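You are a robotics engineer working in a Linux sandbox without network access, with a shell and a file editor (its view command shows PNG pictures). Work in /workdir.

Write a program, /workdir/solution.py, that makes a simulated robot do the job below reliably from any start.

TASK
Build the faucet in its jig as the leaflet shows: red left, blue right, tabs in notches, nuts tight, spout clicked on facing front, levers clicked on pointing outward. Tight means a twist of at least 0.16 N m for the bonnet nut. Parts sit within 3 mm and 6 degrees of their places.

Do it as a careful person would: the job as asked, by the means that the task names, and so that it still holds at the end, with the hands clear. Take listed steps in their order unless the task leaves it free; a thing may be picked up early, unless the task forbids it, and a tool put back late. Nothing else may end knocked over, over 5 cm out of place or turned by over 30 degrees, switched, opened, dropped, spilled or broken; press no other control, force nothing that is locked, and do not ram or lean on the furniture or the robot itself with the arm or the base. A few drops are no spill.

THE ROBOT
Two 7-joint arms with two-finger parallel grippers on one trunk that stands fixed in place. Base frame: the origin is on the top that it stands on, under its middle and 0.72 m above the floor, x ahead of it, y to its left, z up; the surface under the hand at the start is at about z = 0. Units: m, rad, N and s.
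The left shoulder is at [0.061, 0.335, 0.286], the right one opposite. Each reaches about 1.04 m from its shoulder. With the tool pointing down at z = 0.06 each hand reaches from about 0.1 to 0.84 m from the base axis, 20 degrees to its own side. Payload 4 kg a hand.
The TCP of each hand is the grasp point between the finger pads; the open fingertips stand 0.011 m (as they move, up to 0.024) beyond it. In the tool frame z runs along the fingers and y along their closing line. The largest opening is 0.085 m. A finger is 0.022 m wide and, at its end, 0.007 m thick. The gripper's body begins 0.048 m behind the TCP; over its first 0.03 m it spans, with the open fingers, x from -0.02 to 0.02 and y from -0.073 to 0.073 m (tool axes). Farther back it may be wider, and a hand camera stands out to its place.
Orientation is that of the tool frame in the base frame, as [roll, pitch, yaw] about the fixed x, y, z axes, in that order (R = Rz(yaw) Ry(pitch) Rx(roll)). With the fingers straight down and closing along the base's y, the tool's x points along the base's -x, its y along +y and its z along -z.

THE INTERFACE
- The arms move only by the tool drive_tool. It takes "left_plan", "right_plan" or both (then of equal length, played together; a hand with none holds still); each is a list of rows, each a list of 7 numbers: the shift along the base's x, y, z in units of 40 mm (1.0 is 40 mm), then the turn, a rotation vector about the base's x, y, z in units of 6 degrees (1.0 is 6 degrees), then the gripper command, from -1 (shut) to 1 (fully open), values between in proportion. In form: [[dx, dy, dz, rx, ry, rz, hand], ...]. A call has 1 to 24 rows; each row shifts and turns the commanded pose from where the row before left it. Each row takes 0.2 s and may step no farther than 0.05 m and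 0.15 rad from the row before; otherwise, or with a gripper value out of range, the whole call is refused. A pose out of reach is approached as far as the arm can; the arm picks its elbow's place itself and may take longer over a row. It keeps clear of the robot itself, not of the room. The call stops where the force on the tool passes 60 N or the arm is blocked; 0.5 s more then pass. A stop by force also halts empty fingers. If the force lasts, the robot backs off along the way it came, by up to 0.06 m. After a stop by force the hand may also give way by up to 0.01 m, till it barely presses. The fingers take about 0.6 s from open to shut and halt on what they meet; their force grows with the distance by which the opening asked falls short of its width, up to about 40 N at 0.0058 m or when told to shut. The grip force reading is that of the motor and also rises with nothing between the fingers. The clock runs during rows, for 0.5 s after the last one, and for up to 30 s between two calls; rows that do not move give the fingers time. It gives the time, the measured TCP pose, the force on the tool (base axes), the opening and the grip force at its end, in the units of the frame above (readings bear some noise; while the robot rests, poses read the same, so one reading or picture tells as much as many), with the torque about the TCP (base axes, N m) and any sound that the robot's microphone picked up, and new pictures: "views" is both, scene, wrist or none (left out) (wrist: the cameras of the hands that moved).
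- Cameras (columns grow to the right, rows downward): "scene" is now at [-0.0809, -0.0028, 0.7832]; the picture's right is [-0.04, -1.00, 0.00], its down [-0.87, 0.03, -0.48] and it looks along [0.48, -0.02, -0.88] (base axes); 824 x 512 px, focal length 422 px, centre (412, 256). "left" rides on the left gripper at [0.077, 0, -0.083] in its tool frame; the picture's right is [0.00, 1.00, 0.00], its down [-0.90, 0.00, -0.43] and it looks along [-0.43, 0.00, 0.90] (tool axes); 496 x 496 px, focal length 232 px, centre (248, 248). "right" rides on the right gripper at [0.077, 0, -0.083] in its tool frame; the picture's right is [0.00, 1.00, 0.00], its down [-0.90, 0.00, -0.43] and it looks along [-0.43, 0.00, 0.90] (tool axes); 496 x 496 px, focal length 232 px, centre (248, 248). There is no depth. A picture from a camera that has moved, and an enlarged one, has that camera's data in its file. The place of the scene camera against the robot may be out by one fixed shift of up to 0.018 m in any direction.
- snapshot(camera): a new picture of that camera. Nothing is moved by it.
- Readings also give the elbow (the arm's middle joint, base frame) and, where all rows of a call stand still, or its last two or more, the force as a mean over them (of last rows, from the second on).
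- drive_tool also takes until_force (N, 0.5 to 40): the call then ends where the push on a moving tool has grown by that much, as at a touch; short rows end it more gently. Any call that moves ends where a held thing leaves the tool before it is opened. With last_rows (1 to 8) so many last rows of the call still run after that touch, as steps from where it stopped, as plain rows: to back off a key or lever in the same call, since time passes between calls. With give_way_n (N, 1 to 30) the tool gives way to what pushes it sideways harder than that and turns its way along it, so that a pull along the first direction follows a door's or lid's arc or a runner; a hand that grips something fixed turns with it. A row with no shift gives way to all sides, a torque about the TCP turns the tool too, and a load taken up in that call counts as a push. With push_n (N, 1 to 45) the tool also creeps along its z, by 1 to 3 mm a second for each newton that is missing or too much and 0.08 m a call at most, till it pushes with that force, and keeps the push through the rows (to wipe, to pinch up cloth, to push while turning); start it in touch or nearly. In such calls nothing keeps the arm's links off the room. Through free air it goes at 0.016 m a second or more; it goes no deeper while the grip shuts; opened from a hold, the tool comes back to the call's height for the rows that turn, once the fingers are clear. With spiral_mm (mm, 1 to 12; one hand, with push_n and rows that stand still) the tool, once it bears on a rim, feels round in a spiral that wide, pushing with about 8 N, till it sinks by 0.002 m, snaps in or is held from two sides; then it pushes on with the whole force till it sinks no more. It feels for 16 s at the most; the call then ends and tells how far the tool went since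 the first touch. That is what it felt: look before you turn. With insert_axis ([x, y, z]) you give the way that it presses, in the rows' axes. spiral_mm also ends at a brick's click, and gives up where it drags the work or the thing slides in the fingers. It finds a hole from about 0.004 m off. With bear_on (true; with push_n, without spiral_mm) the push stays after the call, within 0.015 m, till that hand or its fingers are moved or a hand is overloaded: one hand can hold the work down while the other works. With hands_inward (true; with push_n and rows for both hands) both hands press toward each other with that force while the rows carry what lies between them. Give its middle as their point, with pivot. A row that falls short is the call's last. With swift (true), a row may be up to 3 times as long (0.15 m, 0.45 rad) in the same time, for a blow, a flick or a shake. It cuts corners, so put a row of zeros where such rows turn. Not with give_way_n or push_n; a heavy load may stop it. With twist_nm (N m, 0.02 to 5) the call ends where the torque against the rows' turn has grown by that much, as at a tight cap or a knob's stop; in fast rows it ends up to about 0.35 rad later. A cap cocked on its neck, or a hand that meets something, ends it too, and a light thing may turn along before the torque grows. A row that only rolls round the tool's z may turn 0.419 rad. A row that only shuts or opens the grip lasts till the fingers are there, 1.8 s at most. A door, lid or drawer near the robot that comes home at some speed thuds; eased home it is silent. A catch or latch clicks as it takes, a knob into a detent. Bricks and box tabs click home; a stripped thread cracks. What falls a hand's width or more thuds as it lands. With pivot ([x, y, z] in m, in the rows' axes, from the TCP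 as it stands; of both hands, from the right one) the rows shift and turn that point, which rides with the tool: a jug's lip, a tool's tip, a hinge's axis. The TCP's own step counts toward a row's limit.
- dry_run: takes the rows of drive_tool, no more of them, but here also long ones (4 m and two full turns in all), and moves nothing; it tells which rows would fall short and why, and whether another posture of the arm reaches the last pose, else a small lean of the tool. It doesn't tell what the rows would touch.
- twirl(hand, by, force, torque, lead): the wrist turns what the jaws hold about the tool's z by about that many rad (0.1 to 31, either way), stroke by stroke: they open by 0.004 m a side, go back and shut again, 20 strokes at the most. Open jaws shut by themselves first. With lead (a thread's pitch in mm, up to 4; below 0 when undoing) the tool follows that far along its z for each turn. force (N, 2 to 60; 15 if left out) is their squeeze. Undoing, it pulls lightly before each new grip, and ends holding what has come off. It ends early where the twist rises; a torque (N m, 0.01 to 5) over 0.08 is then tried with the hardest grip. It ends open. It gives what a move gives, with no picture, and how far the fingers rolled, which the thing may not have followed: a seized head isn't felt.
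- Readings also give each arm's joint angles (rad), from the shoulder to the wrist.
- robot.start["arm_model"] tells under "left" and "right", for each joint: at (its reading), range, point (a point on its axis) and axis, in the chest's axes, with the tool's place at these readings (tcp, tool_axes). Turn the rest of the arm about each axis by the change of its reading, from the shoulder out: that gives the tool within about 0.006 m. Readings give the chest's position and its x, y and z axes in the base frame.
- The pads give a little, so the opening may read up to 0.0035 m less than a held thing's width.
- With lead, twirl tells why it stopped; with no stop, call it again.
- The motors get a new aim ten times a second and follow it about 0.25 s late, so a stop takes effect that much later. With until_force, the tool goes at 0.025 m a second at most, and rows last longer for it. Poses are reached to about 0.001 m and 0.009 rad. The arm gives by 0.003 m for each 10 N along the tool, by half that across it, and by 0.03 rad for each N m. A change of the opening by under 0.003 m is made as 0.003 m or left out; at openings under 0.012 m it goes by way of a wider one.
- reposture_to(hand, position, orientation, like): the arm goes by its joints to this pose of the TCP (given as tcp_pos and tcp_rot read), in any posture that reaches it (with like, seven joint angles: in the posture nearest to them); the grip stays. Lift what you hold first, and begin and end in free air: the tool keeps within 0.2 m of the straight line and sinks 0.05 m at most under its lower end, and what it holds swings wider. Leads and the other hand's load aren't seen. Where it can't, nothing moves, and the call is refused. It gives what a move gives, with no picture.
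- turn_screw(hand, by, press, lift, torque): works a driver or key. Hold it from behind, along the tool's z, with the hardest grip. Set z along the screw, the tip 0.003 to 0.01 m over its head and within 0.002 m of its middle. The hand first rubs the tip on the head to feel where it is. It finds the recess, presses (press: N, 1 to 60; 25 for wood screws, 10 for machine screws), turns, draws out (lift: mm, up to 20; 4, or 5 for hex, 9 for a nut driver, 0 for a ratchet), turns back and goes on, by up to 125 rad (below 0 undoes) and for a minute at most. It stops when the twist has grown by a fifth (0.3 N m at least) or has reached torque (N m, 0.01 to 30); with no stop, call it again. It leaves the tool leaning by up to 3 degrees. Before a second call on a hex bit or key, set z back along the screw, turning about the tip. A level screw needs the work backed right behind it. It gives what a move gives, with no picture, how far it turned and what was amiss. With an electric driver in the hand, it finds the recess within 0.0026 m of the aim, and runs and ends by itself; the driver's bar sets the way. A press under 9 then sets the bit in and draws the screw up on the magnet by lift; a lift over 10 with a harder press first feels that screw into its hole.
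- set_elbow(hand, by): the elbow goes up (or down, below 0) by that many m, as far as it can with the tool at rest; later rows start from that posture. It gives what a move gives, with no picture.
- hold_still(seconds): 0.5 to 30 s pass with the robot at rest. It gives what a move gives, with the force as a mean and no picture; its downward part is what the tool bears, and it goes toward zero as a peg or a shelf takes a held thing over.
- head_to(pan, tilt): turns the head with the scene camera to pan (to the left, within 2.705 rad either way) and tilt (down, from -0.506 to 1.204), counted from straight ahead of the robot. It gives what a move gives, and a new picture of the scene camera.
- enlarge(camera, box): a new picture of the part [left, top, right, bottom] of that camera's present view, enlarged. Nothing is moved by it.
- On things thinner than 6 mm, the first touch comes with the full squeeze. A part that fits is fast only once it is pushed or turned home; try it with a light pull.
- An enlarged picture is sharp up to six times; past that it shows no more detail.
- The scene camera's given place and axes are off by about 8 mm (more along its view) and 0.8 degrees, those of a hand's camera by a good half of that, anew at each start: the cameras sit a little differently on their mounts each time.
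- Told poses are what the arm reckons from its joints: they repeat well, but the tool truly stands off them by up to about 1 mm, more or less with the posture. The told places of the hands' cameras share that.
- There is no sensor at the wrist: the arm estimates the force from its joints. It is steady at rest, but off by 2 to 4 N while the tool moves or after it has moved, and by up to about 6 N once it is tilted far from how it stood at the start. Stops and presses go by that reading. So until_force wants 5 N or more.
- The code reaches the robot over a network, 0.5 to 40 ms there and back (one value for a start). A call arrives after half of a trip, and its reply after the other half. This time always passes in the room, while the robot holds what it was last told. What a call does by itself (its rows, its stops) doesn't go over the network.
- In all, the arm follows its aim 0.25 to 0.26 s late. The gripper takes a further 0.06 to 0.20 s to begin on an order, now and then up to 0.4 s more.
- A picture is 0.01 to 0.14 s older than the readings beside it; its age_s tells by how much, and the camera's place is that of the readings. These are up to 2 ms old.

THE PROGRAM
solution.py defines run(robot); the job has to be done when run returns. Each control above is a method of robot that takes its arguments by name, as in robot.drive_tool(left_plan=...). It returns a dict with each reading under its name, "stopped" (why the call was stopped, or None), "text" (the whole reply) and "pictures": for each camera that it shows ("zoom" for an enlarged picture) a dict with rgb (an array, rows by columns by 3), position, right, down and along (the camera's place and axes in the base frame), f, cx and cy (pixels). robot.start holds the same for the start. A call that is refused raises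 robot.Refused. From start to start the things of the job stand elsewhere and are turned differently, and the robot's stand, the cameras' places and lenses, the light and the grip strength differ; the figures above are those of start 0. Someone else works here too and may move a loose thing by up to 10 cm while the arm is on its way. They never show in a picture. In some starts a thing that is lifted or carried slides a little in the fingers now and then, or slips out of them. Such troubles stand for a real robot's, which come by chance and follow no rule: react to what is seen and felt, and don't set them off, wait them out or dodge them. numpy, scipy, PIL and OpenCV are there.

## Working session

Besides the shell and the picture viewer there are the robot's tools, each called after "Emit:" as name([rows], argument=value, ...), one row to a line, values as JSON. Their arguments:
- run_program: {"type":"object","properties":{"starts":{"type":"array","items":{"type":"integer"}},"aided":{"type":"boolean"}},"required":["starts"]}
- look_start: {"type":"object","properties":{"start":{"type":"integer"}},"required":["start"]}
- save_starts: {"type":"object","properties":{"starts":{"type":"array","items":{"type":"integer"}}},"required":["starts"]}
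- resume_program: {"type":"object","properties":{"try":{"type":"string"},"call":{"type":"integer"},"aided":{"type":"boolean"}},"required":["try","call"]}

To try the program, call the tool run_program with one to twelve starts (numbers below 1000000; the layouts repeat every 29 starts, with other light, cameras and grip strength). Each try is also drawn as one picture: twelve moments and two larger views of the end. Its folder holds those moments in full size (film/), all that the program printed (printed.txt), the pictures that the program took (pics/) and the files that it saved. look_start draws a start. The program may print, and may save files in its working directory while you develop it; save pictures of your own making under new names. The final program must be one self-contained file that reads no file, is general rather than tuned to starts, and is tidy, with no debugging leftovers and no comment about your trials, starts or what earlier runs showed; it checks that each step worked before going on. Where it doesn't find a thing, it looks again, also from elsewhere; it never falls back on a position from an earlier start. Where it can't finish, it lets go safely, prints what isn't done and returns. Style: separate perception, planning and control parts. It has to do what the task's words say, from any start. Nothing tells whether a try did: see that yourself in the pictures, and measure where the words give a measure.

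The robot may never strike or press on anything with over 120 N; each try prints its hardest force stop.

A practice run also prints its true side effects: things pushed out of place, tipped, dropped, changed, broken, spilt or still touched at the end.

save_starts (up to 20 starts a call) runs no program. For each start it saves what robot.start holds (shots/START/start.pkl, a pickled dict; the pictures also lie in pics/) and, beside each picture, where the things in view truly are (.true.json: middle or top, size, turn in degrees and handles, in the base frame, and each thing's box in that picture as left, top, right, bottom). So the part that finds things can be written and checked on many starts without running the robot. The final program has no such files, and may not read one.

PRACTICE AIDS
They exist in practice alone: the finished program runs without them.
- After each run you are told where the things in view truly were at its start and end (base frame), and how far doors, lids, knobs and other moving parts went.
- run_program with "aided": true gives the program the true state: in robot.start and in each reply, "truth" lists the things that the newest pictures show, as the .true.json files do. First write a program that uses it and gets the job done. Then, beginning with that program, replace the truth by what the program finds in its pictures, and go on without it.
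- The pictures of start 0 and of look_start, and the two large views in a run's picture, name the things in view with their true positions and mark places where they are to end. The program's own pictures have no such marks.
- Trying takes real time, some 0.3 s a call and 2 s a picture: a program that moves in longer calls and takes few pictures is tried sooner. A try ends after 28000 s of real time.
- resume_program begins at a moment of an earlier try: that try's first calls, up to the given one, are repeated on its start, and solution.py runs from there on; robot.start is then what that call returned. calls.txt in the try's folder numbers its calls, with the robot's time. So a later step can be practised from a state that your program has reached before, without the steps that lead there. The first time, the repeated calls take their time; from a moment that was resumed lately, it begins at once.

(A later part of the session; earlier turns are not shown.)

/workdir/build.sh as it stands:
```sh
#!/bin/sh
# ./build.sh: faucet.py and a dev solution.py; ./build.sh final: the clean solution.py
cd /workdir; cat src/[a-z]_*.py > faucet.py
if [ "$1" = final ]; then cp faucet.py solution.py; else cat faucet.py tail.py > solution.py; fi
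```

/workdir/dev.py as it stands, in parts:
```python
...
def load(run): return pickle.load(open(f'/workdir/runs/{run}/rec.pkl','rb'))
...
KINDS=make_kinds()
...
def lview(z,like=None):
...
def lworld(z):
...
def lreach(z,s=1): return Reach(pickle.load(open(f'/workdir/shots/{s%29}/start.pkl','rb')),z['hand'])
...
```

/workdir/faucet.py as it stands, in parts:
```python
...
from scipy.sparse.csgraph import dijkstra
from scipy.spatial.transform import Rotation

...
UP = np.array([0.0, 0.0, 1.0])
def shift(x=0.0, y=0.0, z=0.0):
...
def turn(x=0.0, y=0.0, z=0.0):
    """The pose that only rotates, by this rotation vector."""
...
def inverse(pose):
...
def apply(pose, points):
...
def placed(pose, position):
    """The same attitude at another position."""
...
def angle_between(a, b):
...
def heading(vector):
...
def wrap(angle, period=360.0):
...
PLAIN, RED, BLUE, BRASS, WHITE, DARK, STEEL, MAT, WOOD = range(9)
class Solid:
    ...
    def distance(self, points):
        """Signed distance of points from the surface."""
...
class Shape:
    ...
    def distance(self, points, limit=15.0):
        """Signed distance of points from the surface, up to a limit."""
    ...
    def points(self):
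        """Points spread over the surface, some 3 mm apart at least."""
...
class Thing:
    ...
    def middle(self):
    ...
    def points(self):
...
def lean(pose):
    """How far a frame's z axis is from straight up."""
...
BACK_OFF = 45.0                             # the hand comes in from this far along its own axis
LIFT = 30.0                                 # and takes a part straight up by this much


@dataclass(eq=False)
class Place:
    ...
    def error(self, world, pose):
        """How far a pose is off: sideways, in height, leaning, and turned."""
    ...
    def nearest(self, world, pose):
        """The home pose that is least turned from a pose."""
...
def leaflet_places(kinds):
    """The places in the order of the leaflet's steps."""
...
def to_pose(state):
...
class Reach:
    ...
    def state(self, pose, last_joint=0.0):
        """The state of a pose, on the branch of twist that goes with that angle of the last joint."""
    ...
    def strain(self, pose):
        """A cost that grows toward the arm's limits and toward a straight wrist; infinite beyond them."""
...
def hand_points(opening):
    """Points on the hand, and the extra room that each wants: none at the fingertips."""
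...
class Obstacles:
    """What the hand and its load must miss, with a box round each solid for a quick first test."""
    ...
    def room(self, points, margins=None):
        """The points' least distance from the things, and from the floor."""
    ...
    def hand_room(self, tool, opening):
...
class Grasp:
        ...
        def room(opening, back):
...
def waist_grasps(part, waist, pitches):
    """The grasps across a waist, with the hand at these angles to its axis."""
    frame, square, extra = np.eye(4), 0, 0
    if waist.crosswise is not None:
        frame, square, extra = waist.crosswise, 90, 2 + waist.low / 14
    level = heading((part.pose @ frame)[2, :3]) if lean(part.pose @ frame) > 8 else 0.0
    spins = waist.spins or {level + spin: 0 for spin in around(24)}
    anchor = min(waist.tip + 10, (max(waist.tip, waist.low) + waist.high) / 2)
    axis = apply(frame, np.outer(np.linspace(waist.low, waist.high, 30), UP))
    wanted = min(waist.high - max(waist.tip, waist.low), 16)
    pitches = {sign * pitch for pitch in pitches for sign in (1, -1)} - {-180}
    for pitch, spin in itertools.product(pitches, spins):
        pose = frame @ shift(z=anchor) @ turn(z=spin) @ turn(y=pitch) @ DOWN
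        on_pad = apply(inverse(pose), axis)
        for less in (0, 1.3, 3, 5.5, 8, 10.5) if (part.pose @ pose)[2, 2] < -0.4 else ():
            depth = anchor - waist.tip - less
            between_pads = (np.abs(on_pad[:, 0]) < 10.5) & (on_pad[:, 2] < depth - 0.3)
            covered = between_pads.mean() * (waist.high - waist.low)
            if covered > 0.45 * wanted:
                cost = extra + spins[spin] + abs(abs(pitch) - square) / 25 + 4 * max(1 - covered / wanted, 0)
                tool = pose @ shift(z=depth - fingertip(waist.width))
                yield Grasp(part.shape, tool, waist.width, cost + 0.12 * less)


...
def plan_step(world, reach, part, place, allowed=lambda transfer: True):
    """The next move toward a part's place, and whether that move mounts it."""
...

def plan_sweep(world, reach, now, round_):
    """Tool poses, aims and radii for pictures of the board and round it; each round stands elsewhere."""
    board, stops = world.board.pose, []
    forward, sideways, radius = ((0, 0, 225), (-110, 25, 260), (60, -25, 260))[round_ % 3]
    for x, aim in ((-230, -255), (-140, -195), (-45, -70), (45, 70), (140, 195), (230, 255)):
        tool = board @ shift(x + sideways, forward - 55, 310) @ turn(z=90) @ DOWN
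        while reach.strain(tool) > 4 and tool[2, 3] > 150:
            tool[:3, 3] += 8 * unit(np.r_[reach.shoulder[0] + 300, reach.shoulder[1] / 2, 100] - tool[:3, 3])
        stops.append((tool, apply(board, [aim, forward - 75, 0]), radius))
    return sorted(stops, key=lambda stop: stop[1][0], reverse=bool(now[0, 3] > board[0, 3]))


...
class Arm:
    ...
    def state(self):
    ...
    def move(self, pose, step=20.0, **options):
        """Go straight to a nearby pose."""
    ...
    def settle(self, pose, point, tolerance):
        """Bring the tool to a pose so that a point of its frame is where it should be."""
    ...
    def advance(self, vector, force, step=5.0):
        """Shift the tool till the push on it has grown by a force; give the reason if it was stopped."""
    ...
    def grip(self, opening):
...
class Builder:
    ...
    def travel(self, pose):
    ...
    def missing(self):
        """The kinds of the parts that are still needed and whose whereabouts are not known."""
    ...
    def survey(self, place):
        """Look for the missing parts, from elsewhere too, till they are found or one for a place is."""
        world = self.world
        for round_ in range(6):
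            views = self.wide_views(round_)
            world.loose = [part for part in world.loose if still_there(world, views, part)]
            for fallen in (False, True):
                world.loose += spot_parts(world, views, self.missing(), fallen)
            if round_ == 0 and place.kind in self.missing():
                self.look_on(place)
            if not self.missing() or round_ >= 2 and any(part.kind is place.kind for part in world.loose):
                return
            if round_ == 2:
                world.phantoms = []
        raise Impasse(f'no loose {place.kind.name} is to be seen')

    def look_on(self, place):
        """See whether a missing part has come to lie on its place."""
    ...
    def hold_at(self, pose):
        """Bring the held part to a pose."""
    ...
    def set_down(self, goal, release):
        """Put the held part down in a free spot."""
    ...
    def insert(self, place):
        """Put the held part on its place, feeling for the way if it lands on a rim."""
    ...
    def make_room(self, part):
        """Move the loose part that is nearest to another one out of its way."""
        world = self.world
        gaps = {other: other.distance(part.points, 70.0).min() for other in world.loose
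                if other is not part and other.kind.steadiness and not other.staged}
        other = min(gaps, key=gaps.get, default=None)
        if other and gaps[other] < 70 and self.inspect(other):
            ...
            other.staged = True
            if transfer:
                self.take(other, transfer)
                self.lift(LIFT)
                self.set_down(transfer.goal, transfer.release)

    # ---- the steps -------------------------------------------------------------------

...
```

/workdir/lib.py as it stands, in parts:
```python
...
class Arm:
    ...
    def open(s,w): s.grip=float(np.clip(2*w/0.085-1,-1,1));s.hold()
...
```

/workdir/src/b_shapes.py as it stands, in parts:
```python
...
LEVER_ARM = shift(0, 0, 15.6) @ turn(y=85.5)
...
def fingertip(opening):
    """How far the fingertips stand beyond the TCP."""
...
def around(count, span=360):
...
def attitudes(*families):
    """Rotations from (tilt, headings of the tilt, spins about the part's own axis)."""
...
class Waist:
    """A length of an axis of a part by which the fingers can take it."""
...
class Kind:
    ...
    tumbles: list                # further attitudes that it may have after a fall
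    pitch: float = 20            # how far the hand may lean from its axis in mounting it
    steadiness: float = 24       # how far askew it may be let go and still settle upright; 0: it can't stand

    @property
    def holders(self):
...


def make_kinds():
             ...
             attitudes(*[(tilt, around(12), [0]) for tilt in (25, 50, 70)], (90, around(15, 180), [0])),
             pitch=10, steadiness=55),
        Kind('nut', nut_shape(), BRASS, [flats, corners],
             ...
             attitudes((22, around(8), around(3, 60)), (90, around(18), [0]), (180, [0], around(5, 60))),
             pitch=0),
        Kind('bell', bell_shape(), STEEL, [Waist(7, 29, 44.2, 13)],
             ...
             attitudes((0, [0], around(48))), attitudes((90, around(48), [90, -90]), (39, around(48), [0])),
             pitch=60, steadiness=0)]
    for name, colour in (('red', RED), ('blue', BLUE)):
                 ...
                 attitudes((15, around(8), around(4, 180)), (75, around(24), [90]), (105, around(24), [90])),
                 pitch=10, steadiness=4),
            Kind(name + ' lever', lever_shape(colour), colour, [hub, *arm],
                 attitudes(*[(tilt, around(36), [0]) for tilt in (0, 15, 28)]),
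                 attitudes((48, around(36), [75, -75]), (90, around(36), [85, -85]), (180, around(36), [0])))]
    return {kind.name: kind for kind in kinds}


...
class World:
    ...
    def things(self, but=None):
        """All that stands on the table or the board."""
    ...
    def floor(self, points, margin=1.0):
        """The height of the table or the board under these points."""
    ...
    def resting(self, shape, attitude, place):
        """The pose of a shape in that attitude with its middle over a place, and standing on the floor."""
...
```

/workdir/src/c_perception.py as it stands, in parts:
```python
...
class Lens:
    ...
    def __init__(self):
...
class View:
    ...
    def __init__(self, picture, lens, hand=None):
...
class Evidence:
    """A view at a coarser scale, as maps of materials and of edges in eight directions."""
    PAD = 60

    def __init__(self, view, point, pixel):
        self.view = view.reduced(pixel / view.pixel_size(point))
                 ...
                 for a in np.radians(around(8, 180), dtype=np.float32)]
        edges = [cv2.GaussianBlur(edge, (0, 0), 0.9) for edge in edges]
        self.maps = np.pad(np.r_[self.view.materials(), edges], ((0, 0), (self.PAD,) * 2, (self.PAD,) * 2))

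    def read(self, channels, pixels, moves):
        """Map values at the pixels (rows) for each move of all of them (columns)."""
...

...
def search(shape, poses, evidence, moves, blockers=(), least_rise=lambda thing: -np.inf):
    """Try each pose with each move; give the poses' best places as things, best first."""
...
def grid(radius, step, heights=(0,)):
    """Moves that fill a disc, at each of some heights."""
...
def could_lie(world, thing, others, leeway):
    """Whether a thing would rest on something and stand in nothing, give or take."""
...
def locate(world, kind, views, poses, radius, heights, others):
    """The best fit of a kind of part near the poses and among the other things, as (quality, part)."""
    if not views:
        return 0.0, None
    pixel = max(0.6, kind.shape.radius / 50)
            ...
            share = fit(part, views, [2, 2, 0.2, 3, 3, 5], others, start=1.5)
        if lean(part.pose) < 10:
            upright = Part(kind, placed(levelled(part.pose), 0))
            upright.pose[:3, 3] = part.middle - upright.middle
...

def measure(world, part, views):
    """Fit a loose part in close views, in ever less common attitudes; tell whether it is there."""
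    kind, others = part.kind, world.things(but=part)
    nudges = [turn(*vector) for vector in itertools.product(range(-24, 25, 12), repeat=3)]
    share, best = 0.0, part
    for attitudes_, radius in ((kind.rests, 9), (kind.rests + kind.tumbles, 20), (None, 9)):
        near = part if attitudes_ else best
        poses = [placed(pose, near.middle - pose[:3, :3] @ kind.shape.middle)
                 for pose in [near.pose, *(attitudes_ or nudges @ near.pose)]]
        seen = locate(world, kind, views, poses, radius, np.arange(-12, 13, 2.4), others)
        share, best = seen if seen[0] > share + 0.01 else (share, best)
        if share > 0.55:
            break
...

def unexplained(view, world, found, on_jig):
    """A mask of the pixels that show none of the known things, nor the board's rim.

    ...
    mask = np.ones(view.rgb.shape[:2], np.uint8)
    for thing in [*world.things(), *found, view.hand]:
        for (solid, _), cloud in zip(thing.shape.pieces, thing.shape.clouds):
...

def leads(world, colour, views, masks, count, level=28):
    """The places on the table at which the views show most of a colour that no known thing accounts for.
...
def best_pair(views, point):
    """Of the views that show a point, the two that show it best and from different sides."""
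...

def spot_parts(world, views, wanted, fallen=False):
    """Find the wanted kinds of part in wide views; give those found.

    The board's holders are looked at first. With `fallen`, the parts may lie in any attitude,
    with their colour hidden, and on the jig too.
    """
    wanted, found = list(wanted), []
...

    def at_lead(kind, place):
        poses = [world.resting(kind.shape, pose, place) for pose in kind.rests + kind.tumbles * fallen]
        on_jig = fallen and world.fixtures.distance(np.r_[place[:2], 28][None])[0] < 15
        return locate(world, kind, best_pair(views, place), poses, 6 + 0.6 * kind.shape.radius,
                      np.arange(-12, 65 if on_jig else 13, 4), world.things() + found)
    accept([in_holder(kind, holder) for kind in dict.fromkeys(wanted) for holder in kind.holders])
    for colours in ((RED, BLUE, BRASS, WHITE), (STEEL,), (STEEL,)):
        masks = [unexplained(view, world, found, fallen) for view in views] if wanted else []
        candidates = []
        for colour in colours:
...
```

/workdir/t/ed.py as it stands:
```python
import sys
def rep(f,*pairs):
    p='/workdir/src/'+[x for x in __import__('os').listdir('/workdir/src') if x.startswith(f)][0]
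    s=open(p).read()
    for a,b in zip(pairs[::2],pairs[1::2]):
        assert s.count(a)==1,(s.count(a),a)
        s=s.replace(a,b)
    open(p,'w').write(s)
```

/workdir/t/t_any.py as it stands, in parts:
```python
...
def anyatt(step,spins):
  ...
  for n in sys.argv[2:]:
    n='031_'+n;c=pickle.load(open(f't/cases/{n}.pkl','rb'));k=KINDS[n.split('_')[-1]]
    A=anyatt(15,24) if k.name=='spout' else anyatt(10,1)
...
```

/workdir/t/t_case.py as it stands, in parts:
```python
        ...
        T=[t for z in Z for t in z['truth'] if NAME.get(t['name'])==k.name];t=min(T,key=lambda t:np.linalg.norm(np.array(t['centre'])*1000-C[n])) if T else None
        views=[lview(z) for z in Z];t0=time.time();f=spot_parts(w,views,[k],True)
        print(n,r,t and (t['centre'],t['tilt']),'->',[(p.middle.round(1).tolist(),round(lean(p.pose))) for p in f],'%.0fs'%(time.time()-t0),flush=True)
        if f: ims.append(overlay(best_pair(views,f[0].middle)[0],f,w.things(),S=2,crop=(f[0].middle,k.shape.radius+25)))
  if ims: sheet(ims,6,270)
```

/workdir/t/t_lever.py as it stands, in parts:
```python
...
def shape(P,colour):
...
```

View /workdir/v/m.png

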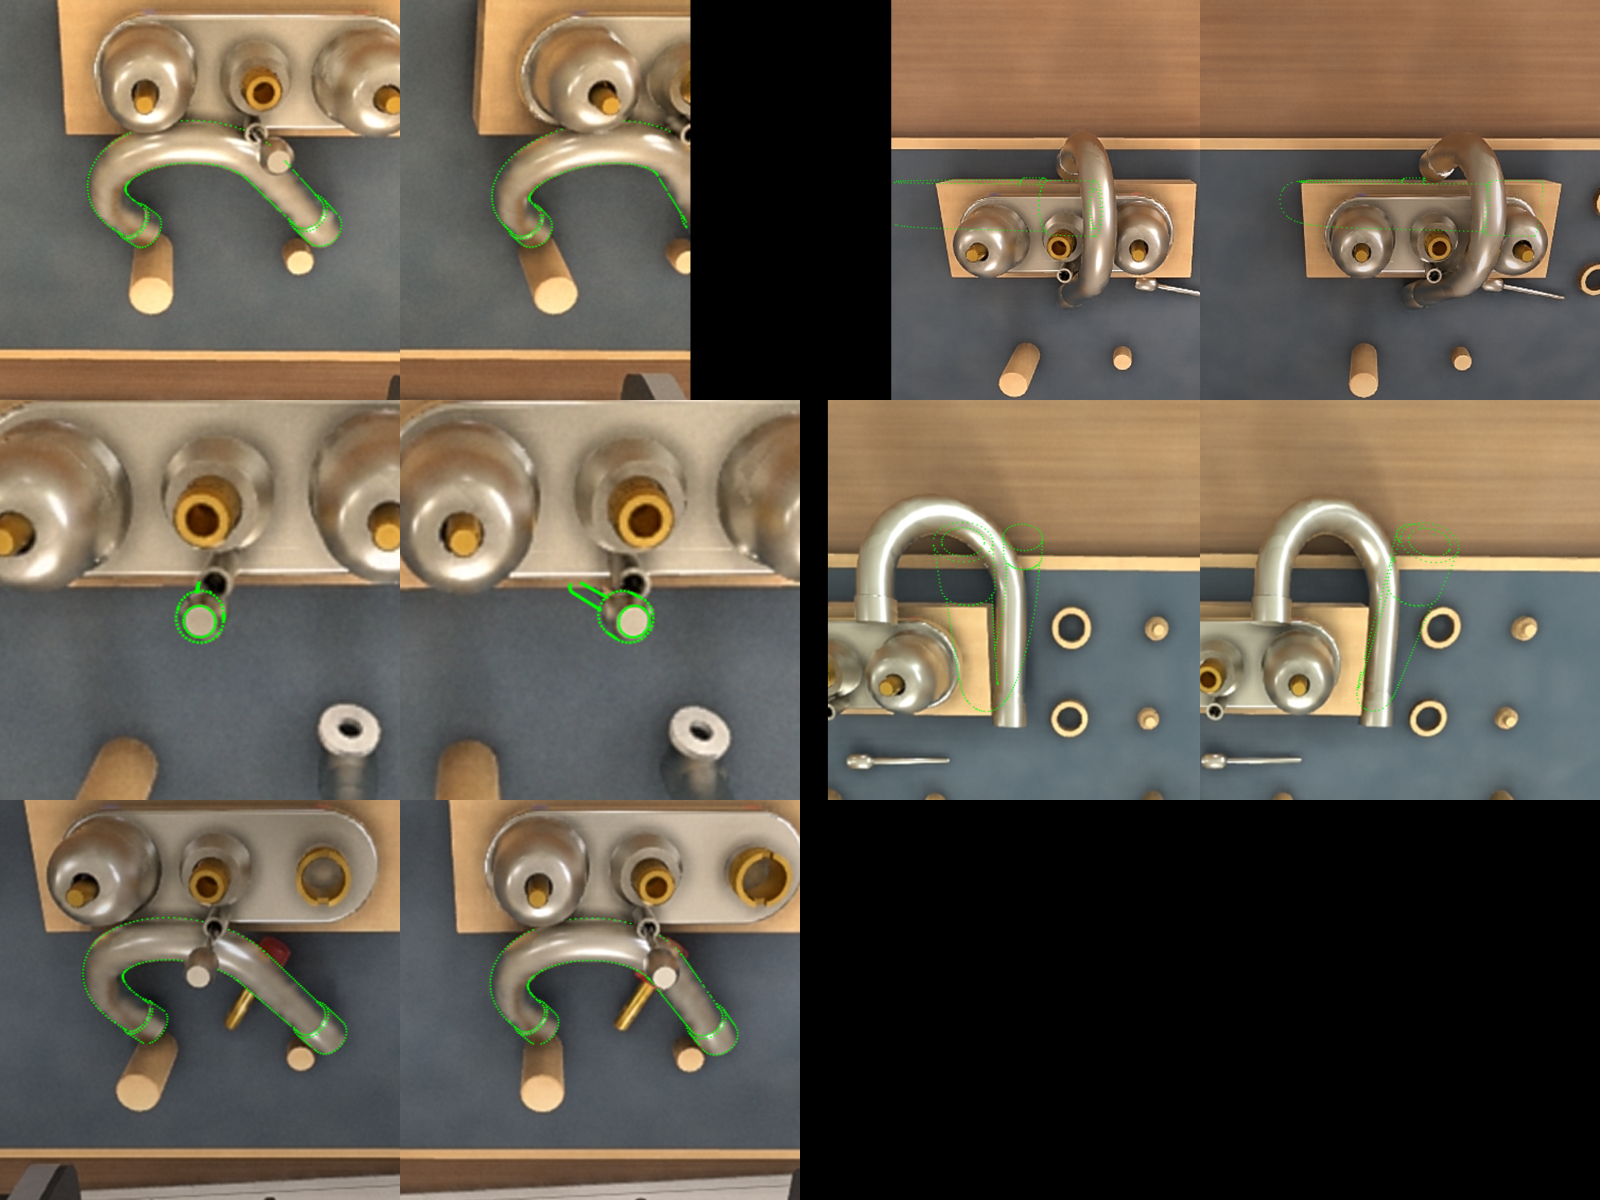

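```bash
cd /workdir; export OPENBLAS_NUM_THREADS=1 PYTHONPATH=$PYTHONPATH:/workdir; cat > t/t_any2.py <<'E'
from dev import *
import os
sys.path.insert(0,'t');from vc import C
from t_any import anyatt
G=lambda k,d:float(os.environ.get(k,d))
def sift(w,k,views,P,others,true):
    R=k.shape.radius;A=anyatt(22.5,16) if k.name=='spout' else anyatt(15,1)
    poses=[w.resting(k.shape,a,P) for a in A];moves=grid(6+.7*R,R/14,np.arange(0,65,12))
    for step,keep,pixel in ((10,40,R/G('P1',22)),(5,10,R/35)):
        ev=[Evidence(v,P,pixel) for v in views]
        for e in ev:
            m=np.pad(unexplained(e.view,w,[],True),60) if 0 else np.pad(cv2.resize(unexplained(views[ev.index(e)],w,[],True).astype('f4'),e.view.rgb.shape[1::-1],interpolation=cv2.INTER_AREA),60)
            e.maps[WOOD+1:]*=G('M',.4)+(1-G('M',.4))*m
        f=search(k.shape,poses,ev,moves)
        rk=[i for i,t in enumerate(f[:300]) if np.linalg.norm(t.middle-true)<15][:4]
        f=list(itertools.islice((t for t in f if could_lie(w,t,others,step*.8)),keep))
        print('    ranks',rk,[i for i,t in enumerate(f) if np.linalg.norm(t.middle-true)<15][:4],end='')
        poses=[shift(*t.middle)@turn(*v)@shift(*-t.middle)@t.pose for t in f for v in itertools.product((-step,0,step),repeat=3)]
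        moves=grid(R/7,R/24,np.arange(-12,13,6))
    return poses
ims=[]
for n in sys.argv[2:]:
    n='031_'+n;c=pickle.load(open(f't/cases/{n}.pkl','rb'));k=KINDS[n.split('_')[-1]]
    for r in (0,6):
        Z=c['wide'][r:r+6];w=lworld(Z[-1]);w.loose=[p for p in w.loose if p.kind is not k]
        views=[lview(z) for z in Z];masks=[unexplained(v,w,[],True) for v in views];Ls=leads(w,STEEL,views,masks,3);P=min(Ls,key=lambda p:np.linalg.norm((p-C[n])[:2]))
        t0=time.time();pair=best_pair(views,P)
        s,p=locate(w,k,pair,sift(w,k,pair,P,w.things(),np.array(C[n])),8,np.arange(-12,13,4),w.things())
        print('\n',n,C[n],P.round(),round(s,2),p and (p.middle,round(lean(p.pose))),round(time.time()-t0),flush=True)
E
timeout 560 python t/t_any2.py 0 103_spout 104_spout 122_rod >t/o0 & timeout 560 python t/t_any2.py 1 108_spout 128_spout 110_spout >t/o1; wait; cat t/o0 t/o1
```

```text
    ranks [3, 6, 57, 76] [3, 6]    ranks [0, 2, 4, 5] [0, 2, 3, 4]
 031_103_spout (396, -13, 42) [378.   6.  28.] 0.52 (array([397.7 , -14.83,  39.91]), 60) 17
    ranks [35, 156] [29]    ranks [3, 4, 5, 11] [1, 2, 3, 6]
 031_103_spout (396, -13, 42) [397. -11.  28.] 0.41 (array([396.82, -14.1 ,  42.07]), 60) 18
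    ranks [7, 10, 22, 32] [4, 7, 23]    ranks [1, 4, 5, 8] [1, 3, 4, 6]
 031_104_spout (430, 71, 61) [428. 106.  28.] 0.5 (array([429.5 ,  70.04,  59.91]), 31) 19
    ranks [12, 15, 17, 44] [13, 14]    ranks [0, 1, 8, 9] [0, 5, 6, 7]
 031_104_spout (430, 71, 61) [423. 114.  28.] 0.55 (array([430.28,  70.5 ,  59.77]), 30) 18
    ranks [1, 4, 5, 6] [1, 4, 5]    ranks [0, 1, 2, 3] [0, 1, 2, 3]
 031_122_rod (417, 28, 68) [417.  27.  68.] 0.66 (array([416.43,  28.09,  67.91]), 8) 9
    ranks [] []    ranks [19, 36, 48, 62] []
 031_122_rod (417, 28, 68) [433. -18.  28.] 0.54 (array([422.04,  21.8 ,  69.82]), 18) 9
    ranks [0, 1, 2, 5] [0, 1, 4, 5]    ranks [0, 1, 2, 4] [0, 1, 2, 3]
 031_108_spout (491, 93, 50) [534.  83.  28.] 0.37 (array([490.32,  90.46,  52.94]), 103) 19
    ranks [0, 6, 8, 9] [0, 5, 7, 8]    ranks [0, 1, 3, 4] [0, 1, 2, 3]
 031_108_spout (491, 93, 50) [530. 105.  28.] 0.37 (array([490.39,  90.58,  50.16]), 103) 18
    ranks [] []    ranks [] []
 031_128_spout (489, 128, 53) [491. 108.  28.] 0.52 (array([453.96, 104.  ,  67.06]), 111) 18
    ranks [] []    ranks [] []
 031_128_spout (489, 128, 53) [474. 118.  28.] 0.54 (array([453.67, 104.31,  66.47]), 111) 18
    ranks [0, 19, 45, 65] [0, 11, 38]    ranks [0, 1, 2, 3] [0, 1, 2, 3]
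 031_110_spout (398, 14, 42) [372.   9.  28.] 0.5 (array([396.66,  14.6 ,  41.07]), 61) 18
    ranks [9, 28, 138, 151] [9, 25]    ranks [4, 5, 8, 13] [3, 4]
 031_110_spout (398, 14, 42) [388.  11.  28.] 0.43 (array([396.7 ,  14.12,  42.66]), 61) 18
```

```bash
cd /workdir/t; cat > e46.py <<'E'
from ed import rep
s=open('/workdir/src/c_perception.py').read()
a=s.index('def unexplained(');b=s.index('def leads(')
un=s[a:b]
rep('c',un,'')
un=un.replace('def unexplained(view, world, found, on_jig):','def unexplained(view, world, things, on_jig=True):').replace('[*world.things(), *found, view.hand]','[*things, view.hand]').replace('none of the known things','none of the things')
rep('c','''def measure(world, part, views):''',un+'''def nudged(thing, angles):
    """The thing's pose, turned about its middle by these angles round each of the axes."""
    return [shift(*thing.middle) @ turn(*vector) @ shift(*-thing.middle) @ thing.pose
            for vector in itertools.product(angles, repeat=3)]


def sift(world, kind, views, place, others):
    """Like locate, for a part near a place that may lie or lean in any attitude; from coarse to fine."""
    shape, size = kind.shape, kind.shape.radius
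    families = [(tilt, around(round(16 * np.sin(np.radians(tilt)))), kind.spins) for tilt in range(11, 180, 22)]
    poses = [world.resting(shape, attitude, place) for attitude in attitudes(*families)]
    moves = grid(6 + 0.7 * size, size / 14, np.arange(0, 65, size / 7))
    weights = [0.4 + 0.6 * unexplained(view, world, others) for view in views]
    for step, count, pixel in ((10, 40, size / 22), (5, 10, size / 35)):
        evidence = [Evidence(view, place, pixel, weight) for view, weight in zip(views, weights)]
        found = (thing for thing in search(shape, poses, evidence, moves)
                 if could_lie(world, thing, others, 0.8 * step))
        poses = [pose for thing in itertools.islice(found, count) for pose in nudged(thing, (-step, 0, step))]
        moves = grid(size / 7, size / 24, np.linspace(-size, size, 5) / 7)
    return locate(world, kind, views, poses, 8, np.arange(-12, 13, 4), others)


def measure(world, part, views):''',
'''    nudges = [turn(*vector) for vector in itertools.product(range(-24, 25, 12), repeat=3)]
    share, best = 0.0, part
    for attitudes_, radius in ((kind.rests, 9), (kind.rests + kind.tumbles, 20), (None, 9)):
        near = part if attitudes_ else best
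        poses = [placed(pose, near.middle - pose[:3, :3] @ kind.shape.middle)
                 for pose in [near.pose, *(attitudes_ or nudges @ near.pose)]]
        seen = locate(world, kind, views, poses, radius, np.arange(-12, 13, 2.4), others)
        share, best = seen if seen[0] > share + 0.01 else (share, best)
''','''    share, best, heights = 0.0, part, np.arange(-12, 13, 2.4)

    def tries():
        for turns, radius in ((kind.rests, 9), (kind.rests + kind.tumbles, 20)):
            poses = [placed(pose, part.middle - pose[:3, :3] @ kind.shape.middle) for pose in turns]
            yield locate(world, kind, views, [part.pose, *poses], radius, heights, others)
        yield locate(world, kind, views, nudged(best, range(-24, 25, 12)), 9, heights, others)
        if share < 0.45:
            yield sift(world, kind, views, best.middle, others)

    for seen in tries():
        share, best = seen if seen[0] > share + 0.01 else (share, best)
''',
'''    if not views:
        return 0.0, None''','''    if not views or not poses:
        return 0.0, None''',
'''    """A view at a coarser scale, as maps of materials and of edges in eight directions."""''',
'''    """A view at a coarser scale, as maps of materials and of weighted edges in eight directions."""''',
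'''    def __init__(self, view, point, pixel):''','''    def __init__(self, view, point, pixel, weights=np.ones((1, 1))):''',
'''        edges = [cv2.GaussianBlur(edge, (0, 0), 0.9) for edge in edges]
''','''        weights = cv2.resize(np.float32(weights), edges[0].shape[::-1], interpolation=cv2.INTER_AREA)
        edges = [weights * cv2.GaussianBlur(edge, (0, 0), 0.9) for edge in edges]
''',
'''def spot_parts(world, views, wanted, fallen=False):''','''def spot_parts(world, views, wanted, fallen=False, leaning=False):''',
'''With `fallen`, the parts may lie in any attitude,
    with their colour hidden, and on the jig too.
''','''With `fallen`, the parts may lie on any side,
    with their colour hidden, and on the jig too; with `leaning` as well, in any attitude at all.
''',
'''    def at_lead(kind, place):
''','''    def at_lead(kind, place):
        if leaning:
            return sift(world, kind, best_pair(views, place), place, world.things() + found)
''',
'''    for colours in ((RED, BLUE, BRASS, WHITE), (STEEL,), (STEEL,)):
        masks = [unexplained(view, world, found, fallen) for view in views] if wanted else []
''','''    for colours in [(RED, BLUE, BRASS, WHITE)] + [(STEEL,)] * (1 if leaning else 2):
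        masks = [unexplained(view, world, world.things() + found, fallen) for view in views if wanted]
''')
rep('b','''    pitch: float = 20  ''','''    spins: tuple = (0,)          # turns about its axis in which it looks different
    pitch: float = 20  ''',
'''             pitch=0),''','''             (0, 30), pitch=0),''',
'''             pitch=60, steadiness=0)]''','''             around(16), pitch=60, steadiness=0)]''',
'''                 pitch=10, steadiness=4),''','''                 around(3, 180), pitch=10, steadiness=4),''',
'''(180, around(36), [0])))]''','''(180, around(36), [0])),
                 around(16))]''')
rep('e','''            if round_ == 0 and place.kind in self.missing():
                self.look_on(place)
''','''            if round_ == 0 and place.kind in self.missing():
                self.look_on(place)
            if not any(part.kind is place.kind for part in world.loose) or round_ > 0:
                world.loose += spot_parts(world, views, self.missing(), fallen=True, leaning=True)
''')
E
python e46.py; cd ..; ./build.sh; export OPENBLAS_NUM_THREADS=1 PYTHONPATH=$PYTHONPATH:/workdir; sed -i 's/f=spot_parts(w,views,\[k\],True)/f=spot_parts(w,views,[k],True) or spot_parts(w,views,[k],True,True)/' t/t_case.py; sed -i 's/sheet(ims,6,270)/pickle.dump(ims,open("t\/any%s.pkl"%__import__("os").environ.get("O",0),"wb"))/' t/t_case.py; O=0 timeout 570 python t/t_case.py 103_sp 104_sp 122_rod >t/o0 &  O=1 timeout 570 python t/t_case.py 108_sp 128_sp > t/o1; wait; cat t/o0 t/o1; cat t/t_insp.py
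```

```text
031_122_rod 0 ([0.418, 0.028, 0.068], 8) -> [([416.6, 27.3, 66.7], 8)] 39s
031_122_rod 6 ([0.418, 0.028, 0.068], 8) -> [([460.7, -56.8, 30.0], 87)] 4s
031_122_rod 12 ([0.418, 0.028, 0.068], 8) -> [([418.8, 27.4, 67.9], 8)] 39s
031_103_spout 0 ([0.396, -0.013, 0.042], 60) -> [([397.4, -14.0, 41.7], 60)] 92s
031_103_spout 6 ([0.396, -0.013, 0.042], 60) -> [([396.9, -13.4, 42.9], 60)] 95s
031_103_spout 12 ([0.396, -0.013, 0.042], 60) -> [([397.2, -13.9, 40.8], 60)] 95s
031_104_spout 0 ([0.43, 0.071, 0.061], 31) -> [([429.6, 70.0, 58.8], 31)] 103s
031_128_spout 0 ([0.455, 0.105, 0.065], 111) -> [([453.7, 103.9, 65.6], 111)] 94s
031_128_spout 6 ([0.455, 0.105, 0.065], 111) -> [([453.7, 104.4, 66.7], 111)] 95s
031_128_spout 12 ([0.455, 0.105, 0.065], 111) -> [([453.6, 103.9, 66.9], 110)] 96s
031_108_spout 0 ([0.491, 0.093, 0.05], 103) -> [([491.0, 90.8, 50.4], 104)] 95s
031_108_spout 6 ([0.491, 0.093, 0.05], 103) -> [([491.1, 91.5, 51.6], 104)] 97s
"""replay every inspect of saved runs; print score and error"""
from dev import *
import faucet
rows=[]
for run in sys.argv[2:]:
    L=looks(run);k=0
    while k<len(L)-1:
        z=L[k]
        if z['tag'][1]!='inspect' or L[k+1]['tag'][1]!='inspect': k+=1;continue
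        views=[lview(L[k]),lview(L[k+1])];w=lworld(z)
        c=np.array(views[0].rgb.shape[1::-1])/2
        part=min(w.loose,key=lambda p:sum(np.linalg.norm(v.project(p.middle)-c) for v in views))
        b=Builder.__new__(Builder);b.world=w;b.close_views=lambda *a:views
        sc=[];ol=faucet.locate
        def loc(*a,**kw):
            r=ol(*a,**kw);sc.append(r[0]);return r
        faucet.locate=loc;ok=b.inspect(part);faucet.locate=ol
        try: e=terr(part.kind.name,part,truth_of(L[k+1],part.kind.name,part.middle))
        except Exception: e=np.full(5,np.nan)
        rows.append((run,k,part.kind.name,ok,max(sc),e));k+=2
pickle.dump(rows,open(sys.argv[1],'wb'))
```

```bash
cd /workdir/t; cat > e47.py <<'E'
from ed import rep
rep('e','''            if not any(part.kind is place.kind for part in world.loose) or round_ > 0:
                world.loose += spot_parts(world, views, self.missing(), fallen=True, leaning=True)
''','''            if place.kind in self.missing():
                world.loose += spot_parts(world, views, [place.kind], fallen=True, leaning=True)
''',
'''        home = place.nearest(world, part.pose)
        spins''','''        home = place.nearest(world, part.pose) @ turn(z=place.error(world, part.pose)[3])
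        spins''',
'''    def insert(self, place):
        """Put the held part on its place, feeling for the way if it lands on a rim."""
        for attempt in range(4):
            self.hold_at(shift(z=place.entry + 4) @ place.nearest(self.world, self.arm.pose @ self.in_hand))
''','''    def insert(self, place, turned):
        """Put the held part on its place, turned by that much; feel for the way if it lands on a rim."""
        for attempt in range(4):
            home = place.nearest(self.world, self.arm.pose @ self.in_hand)
            self.hold_at(shift(z=place.entry + 4) @ home @ turn(z=turned))
''','''        self.insert(place)
''','''        self.insert(place, place.error(world, transfer.goal)[3])
''',
'''        flat = np.max(part.points[:, 2] - self.world.floor(part.middle)) < 7
''','''        flat = np.ptp(part.points[:, 2]) < 7 and apply(tool, tips)[2] > part.points[:, 2].min()
''','''        if flat:
            arm.move(''','''        if flat and stopped:
            arm.move(''')
rep('b','''    crosswise: np.ndarray = None  # its frame, where that is not the part's own
''','''    crosswise: np.ndarray = None  # its frame, where that is not the part's own
    mounts: bool = True          # whether the part can be put on its place by it
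''','''    waists: list                 # it is mounted by the first
''','''    waists: list
''','''dict.fromkeys(around(6), 3))''','''dict.fromkeys(around(6), 3), mounts=False)''',
'''    sideways = {sign * spin: 3 for sign in (1, -1) for spin in range(60, 121, 15)}
    riser = Waist(40, 82, 20.8, 68, {0: 0, 180: 1.5, **sideways})
''','''    riser = [Waist(40, 82, 20.8, 68, {0: 0, 180: 1.5}), Waist(36, 72, 20.8, 44, dict.fromkeys(around(24), 3))]
    arch = [Waist(-9, 9, 21.2, -9, dict.fromkeys(around(24), 3), mounts=False,
                  crosswise=shift(45, 0, 82) @ turn(y=angle) @ shift(-44.6)) for angle in (20, 55, 90, 125, 160)]
''','''crosswise=LEVER_ARM)''','''crosswise=LEVER_ARM, mounts=False)''','''STEEL, [riser],''','''STEEL, riser + arch,''')
rep('d','''    if pitch_limit is not None:
        return list(waist_grasps(part, kind.waists[0], [pitch for pitch in pitches if pitch <= pitch_limit]))
''','''    if pitch_limit is not None:
        pitches = [pitch for pitch in pitches if pitch <= pitch_limit]
        return [grasp for waist in kind.waists if waist.mounts for grasp in waist_grasps(part, waist, pitches)]
''','''    goals = [(0, pose) for pose in place.poses(world)]
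    return plan_transfer''','''    """Put a part on its place; if need be, one that clicks on faces aside at first."""
    spins = {0: 0, 45: 9, -45: 9, 90: 10, -90: 10} if place.finish == 'click' else {0: 0}
    goals = [(cost, pose @ turn(z=spin)) for pose in place.poses(world) for spin, cost in spins.items()]
    return plan_transfer''',
'''    """The cost of the hand's coming to, gripping and leaving a part, and the opening for it."""
''','''    """The cost of the hand's coming to, gripping and leaving a part, and the opening for it.

    What lies just under the fingers counts as floor, and may be nearer than what is beside them.
    """
''','''    shut, floor = obstacles.hand_room(tool, grasp.width)
    if shut < 0.8 or floor < 0.2:
        return np.inf, None
    shut = min(shut, obstacles.hand_room(shift(z=LIFT) @ tool, grasp.width)[0])
''','''    floor = min(obstacles.hand_room(tool, grasp.width))
    if floor < 0.2:
        return np.inf, None
    shut = min(obstacles.hand_room(shift(z=rise) @ tool, grasp.width)[0] for rise in (4, LIFT))
''','''        for back in (0, 20, BACK_OFF):
            gap = min(gap, obstacles.hand_room(tool @ shift(z=-back), opening)[0]) if gap > best else gap
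''','''        for back, credit in ((0, 4), (4, 1), (20, 1), (BACK_OFF, 1)):
            if gap > best:
                gap = min(gap, credit * obstacles.hand_room(tool @ shift(z=-back), opening)[0])
''')
E
python e47.py; cd ..; ./build.sh; export OPENBLAS_NUM_THREADS=1 PYTHONPATH=$PYTHONPATH:/workdir; cat > t/mkposes.py <<'E'
from dev import *
sys.path.insert(0,'t');from vc import C
C['031_128_spout']=(455,105,65);C['031_121_ring']=(447,47,66);C['031_122_ring']=(449,36,66);C['031_104_rod']=(490,5,17)
PL={p.name:p for p in leaflet_places(KINDS)};out={}
for n in list(C)[int(sys.argv[1])::2]:
    if '101' in n: continue
    c=pickle.load(open(f't/cases/{n}.pkl','rb'));k=PL[c['place']].kind;Z=c['wide'][-6:] if 'ring' in n else c['wide'][:6] or c['close'][-2:];w=lworld(Z[-1]);P=np.array(C[n],float)
    old=[p for p in lworld(c['close'][-1]).loose if p.kind is k and np.linalg.norm(p.middle-P)<25] if 'spout' not in n and 'ring' not in n and '122_rod' not in n else []
    w.loose=[p for p in w.loose if p.kind is not k or np.linalg.norm(p.middle-P)>60 and k.name=='nut']
    s,p=(1,old[0]) if old else sift(w,k,best_pair([lview(z) for z in Z],P),P,w.things())
    print(n,round(s,2),p.middle,lean(p.pose),flush=True)
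    z={a:b for a,b in Z[-1].items() if a not in('png','truth')};z['loose']=[(q.kind.name,q.pose) for q in w.loose+[p]];out[n]=z,c['place'],c['start']
pickle.dump(out,open(f't/poses{sys.argv[1]}.pkl','wb'))
E
python t/mkposes.py 0 & python t/mkposes.py 1; wait
cat > t/t_poses.py <<'E'
from dev import *
PL={p.name:p for p in leaflet_places(KINDS)}
D={**pickle.load(open('t/poses0.pkl','rb')),**pickle.load(open('t/poses1.pkl','rb'))}
def desc(part,tr,m): return f" {'M' if m else 'S'}{tr.cost:.0f}/w{tr.grasp.width:.1f}/t{angle_between((part.pose@tr.grasp.pose)[:3,2],-UP):.0f}>{angle_between((tr.goal@tr.grasp.pose)[:3,2],-UP):.0f}/l{lean(tr.goal):.0f}/g{(tr.opening-tr.grasp.width)/2:.0f},{(tr.release-tr.grasp.width)/2:.0f}"
if __name__=='__main__':
  for n in sorted(D)[int(sys.argv[1])::2]:
    z,pl,s=D[n];w=lworld(z);part=w.loose[-1];t0=time.time();tr,m=plan_step(w,lreach(z,s),part,PL[pl])
    print(n,tr and desc(part,tr,m)+' turned %.0f'%PL[pl].error(w,tr.goal)[3],'%.0fs'%(time.time()-t0),flush=True)
E
timeout 400 python t/t_poses.py 0 & timeout 400 python t/t_poses.py 1; wait
```

```text
031_121_ring 0.85 [447.91  46.69  65.54] 0.0002296301955108091
031_122_ring 0.86 [449.02  35.15  65.69] 173.03845163116068
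031_116_ring 0.81 [294.91 -38.51  50.03] 174.70244053479178
031_122_rod 0.66 [416.57  27.91  68.07] 7.774755636595349
031_128_spout 0.51 [453.74 103.82  65.7 ] 110.37725750804312
031_104_spout 0.18 [452.06  68.52  68.56] 17.31296918410368
031_110_spout 0.49 [396.69  15.11  39.9 ] 61.17069028343935
031_112_cartridge 1 [352.44   9.98  21.67] 89.72455581739709
031_128_rod 1 [488.06   6.65  16.64] 84.53934016982329
031_104_rod 1 [509.69   6.62  16.81] 85.09386553518496
031_103_spout 0.52 [397.13 -14.29  40.95] 60.363520455649834
031_108_spout 0.37 [490.31  90.46  52.93] 103.26797005839573
031_110_cartridge 1 [368.74  13.14  21.92] 90.0819893528791
031_122_nut 1 [665.6  -67.1   18.93] 0.0015876030572214421
031_108_rod 1 [434.93 -19.64  15.67] 84.33608564452545
031_103_spout  M19/w20.8/t19>60/l0/g7,7 turned -90 1s
031_104_spout  M5/w20.8/t17>30/l0/g3,7 turned 0 0s
031_104_rod None 11s
031_108_spout  S25/w21.2/t25>25/l103/g7,7 turned 36 15s
031_110_spout  M10/w20.8/t44>50/l0/g3,3 turned 0 3s
031_108_rod None 11s
031_110_cartridge None 9s
031_116_ring None 21s
031_112_cartridge None 11s
031_122_nut None 12s
031_122_rod  M1/w13.6/t8>0/l0/g7,7 turned 0 1s
031_128_spout  M11/w20.8/t61>60/l0/g7,7 turned 0 0s
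031_121_ring None 29s
031_122_ring None 21s
031_128_rod None 12s
```

```bash
cd /workdir/t; cat > e48.py <<'E'
from ed import rep
rep('d','(0, 1.3, 3, 5.5, 8, 10.5)','(0, 1.3, 2.8, 4.1, 5.8, 8, 10.5)')
rep('b','''             pitch=10, steadiness=55),''','''             pitch=10, steadiness=55, reversible=True),''',
'''0: it can't stand
''','''0: it can't stand
    reversible: bool = False     # whether it is the same upside down
''')
rep('c','''        if lean(part.pose) < 10:
            upright =''','''        if kind.reversible and lean(part.pose) > 90:
            part.pose = part.pose @ shift(z=kind.shape.high[2]) @ turn(x=180)
        if lean(part.pose) < 10:
            upright =''')
E
python e48.py; cd ..; ./build.sh; export OPENBLAS_NUM_THREADS=1 PYTHONPATH=$PYTHONPATH:/workdir; sed -i "s/C\['031_104_rod'\]/C['031_104_spout']=(428,106,28);C['031_104_rod']/" t/mkposes.py; (python t/mkposes.py 0 & python t/mkposes.py 1; wait) | grep "ring\|104"; timeout 400 python t/t_poses.py 0 & timeout 400 python t/t_poses.py 1; wait
```

```text
031_122_ring 0.85 [449.02  35.19  65.86] 0.00022039931446642127
031_121_ring 0.85 [447.91  46.69  65.54] 0.0002296301955108091
031_116_ring 0.81 [294.83 -38.58  50.35] 0.0005212475154079813
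031_104_spout 0.5 [429.68  69.84  56.95] 31.14556464164787
031_104_rod 1 [509.69   6.62  16.81] 85.09386553518496
031_103_spout  M19/w20.8/t19>60/l0/g7,7 turned -90 2s
031_104_spout  M17/w20.8/t30>50/l0/g7,7 turned 0 3s
031_104_rod None 23s
031_108_spout  S25/w21.2/t25>25/l103/g7,7 turned 36 25s
031_110_spout  M10/w20.8/t44>50/l0/g3,3 turned 0 3s
031_116_ring  M4/w23.2/t0>0/l0/g7,7 turned 0 1s
031_108_rod None 13s
031_122_nut None 16s
031_122_rod  M1/w13.6/t8>0/l0/g7,7 turned 0 0s
031_128_spout  M11/w20.8/t61>60/l0/g7,7 turned 0 0s
031_110_cartridge None 16s
031_112_cartridge None 13s
031_121_ring None 34s
031_122_ring  M9/w23.2/t0>0/l0/g5,7 turned 0 1s
031_128_rod None 13s
```

```bash
cd /workdir/t; cat > e49.py <<'E'
from ed import rep
rep('d','''def plan_sweep(world''','''def push_gains(world, part, way):
    """The room that a part gains by each of the strides that it can be pushed one way."""
    others = world.things(but=part)
    crowd = np.concatenate([thing.points for thing in others]) - part.points[:, 2].min() * UP
    crowd = crowd[(crowd[:, 2] > 3) & (np.linalg.norm((crowd - part.middle)[:, :2], axis=1) < 250)]
    outline, rooms = KDTree(part.points[:, :2]), []
    for move in np.outer(np.arange(0, 100, STRIDE), way):
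        if rooms and not could_lie(world, Thing(part.shape, shift(*move) @ part.pose), others, 1):
            break
        rooms.append(min(np.min(outline.query((crowd - move)[:, :2])[0] - crowd[:, 2] / 2), 25))
    return np.subtract(rooms[1:], rooms[0]) - 0.2 * np.arange(len(rooms) - 1)


def push_starts(part, way):
    """Costs and poses of the shut hand with its fingertips low behind a part."""
    swings = [(0, 0), *[turn(z=angle)[:2, 0] * tilt for tilt in (12, 24) for angle in heading(way) + around(8)]]
    foot = np.r_[part.middle[:2], part.points[:, 2].min() + 1.5]
    for swing, twist, aside in itertools.product(swings, around(12), (0, 6, -6)):
        tool = to_pose([*foot + aside * np.cross(UP, way), *swing, heading(way) + twist]) @ shift(z=-fingertip(0))
        hand = apply(tool, hand_points(0)[0])
        move = (foot[2] - hand[:, 2].min()) * UP
        while part.distance(hand + move, 3.0).min() < 2:
            move -= 3 * way
        if move[:2].any():
            yield np.hypot(*swing) / 8 + abs(wrap(twist, 90)) / 8 + abs(aside) / 2, shift(*move) @ tool


def plan_push(world, reach, part):
    """A pose of the shut hand, and a stroke from there that pushes a part to where it has more room."""
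    obstacles, best, chosen = Obstacles(world, world.things(but=part)), -5, None

    def is_free(tool):
        return reach.strain(tool) < 6 and all(
            min(obstacles.hand_room(tool @ shift(z=-back), 0)) > 0.8 for back in (0, 20, BACK_OFF))

    ways = [(way, push_gains(world, part, way)) for way in (turn(z=angle)[:3, 0] for angle in around(24))]
    for way, gains in sorted(ways, key=lambda item: -max(item[1], default=-np.inf)):
        for cost, tool in push_starts(part, way) if np.any(gains > best) else ():
            for stride, gain in enumerate(gains if gains.max() - cost > best and is_free(tool) else ()):
                stroke = way * (STRIDE * (stride + 1) + 3)
                if not is_free(shift(*stroke) @ tool):
                    break
                if gain - cost > best:
                    best, chosen = gain - cost, (tool, stroke)
    return chosen


def plan_sweep(world''',
'''LIFT = 30.0                                 # and takes a part straight up by this much
''','''LIFT = 30.0                                 # and takes a part straight up by this much
STRIDE = 8.0                                # a push is planned in steps of this length
''')
rep('a','from scipy.spatial.transform','from scipy.spatial import KDTree\nfrom scipy.spatial.transform')
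rep('e','''        """Move the loose part that is nearest to another one out of its way."""''','''        """Move the loose part that is nearest to another one out of its way, or else that one itself."""''',
'''                self.set_down(transfer.goal, transfer.release)

    # ---- the steps''','''                return self.set_down(transfer.goal, transfer.release)
        push = plan_push(world, self.arm.reach, part)
        if push:
            self.push_along(part, *push)

    def push_along(self, part, tool, stroke):
        """Set the shut fingertips down behind a part, and push it gently."""
        arm = self.arm
        arm.grip(0)
        self.travel(tool @ shift(z=-BACK_OFF))
        arm.settle(tool @ shift(z=-BACK_OFF), [0, 0, fingertip(0)], 1.0)
        if arm.advance(BACK_OFF * tool[:3, 2], 9):
            arm.move(shift(z=1) @ arm.pose)
        if np.linalg.norm((arm.pose - tool)[:3, 3]) < 4:
            arm.advance(stroke, 9)
            part.pose = shift(*(arm.pose - tool)[:2, 3]) @ part.pose
        arm.move(to_pose(arm.aim) @ shift(z=-BACK_OFF), 12)

    # ---- the steps''')
E
python e49.py; cd ..; ./build.sh; export OPENBLAS_NUM_THREADS=1 PYTHONPATH=$PYTHONPATH:/workdir; cat > t/t_push.py <<'E'
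from t_poses import *
N=['104_rod','108_rod','128_rod','122_nut','110_cartridge','112_cartridge','121_ring']
for n in N[int(sys.argv[1])::2]:
    z,pl,s=D['031_'+n];w=lworld(z);part=w.loose[-1];R=lreach(z,s)
    for k in range(3):
        t0=time.time();p=plan_push(w,R,part)
        print(n,apply(inverse(w.body.pose),part.middle),p and (R.state(p[0]),p[1]@w.body.pose[:3,:3]),'%.0fs'%(time.time()-t0),flush=True)
        if not p: break
        part.pose=shift(*p[1])@part.pose;tr,m=plan_step(w,R,part,PL[pl]);print('   ->',tr and desc(part,tr,m),flush=True)
        if tr: break
E
timeout 570 python t/t_push.py 0 >t/o0 & timeout 570 python t/t_push.py 1 > t/o1; wait; cat t/o0 t/o1
```

```text
104_rod [-88.35  56.05  17.1 ] (array([456.17,   3.14,  38.67,   8.49,   8.49,  90.  ]), array([-59.  ,   0.39,   0.07])) 12s
   ->  S13/w13.6/t10>10/l85/g7,7
128_rod [-66.17  55.76  16.94] None 21s
110_cartridge [-11.44  76.01  22.1 ] (array([ 335.74,    8.22,   39.93,   12.  ,   -0.  , -270.  ]), array([99.  ,  0.02, -0.11])) 2s
   ->  S18/w8.8/t21>21/l90/g7,7
121_ring [-26.99  15.83  65.72] (array([462.76,  31.84,  88.79,   0.  ,  -0.  , 225.  ]), array([ 7.76, -7.8 , -0.02])) 26s
   -> None
121_ring [-19.23   8.04  65.71] (array([447.29,  81.16,  89.59, -23.18,   6.21, 165.  ]), array([ 2.87, 10.62,  0.01])) 23s
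   -> None
121_ring [-16.36  18.66  65.72] (array([443.29,  71.48,  89.59, -24.  ,   0.  ,  -0.  ]), array([ 0.03, 11.  ,  0.01])) 25s
   -> None
108_rod [-13.95  81.58  15.88] None 30s
122_nut [-244.78  131.37   19.58] None 25s
112_cartridge [67.37 52.17 21.69] (array([400.44,   9.98,  37.87,   0.  ,  -0.  , 270.  ]), array([19.  , -0.04,  0.  ])) 8s
   -> None
112_cartridge [86.37 52.13 21.69] (array([342.76, -24.8 ,  37.87,   0.  ,  -0.  , 105.  ]), array([  2.83, -10.63,  -0.02])) 12s
   -> None
112_cartridge [89.2  41.5  21.67] (array([298.77,  52.42,  37.87,   0.  ,  -0.  ,  45.  ]), array([-7.76,  7.79,  0.02])) 13s
   -> None
```

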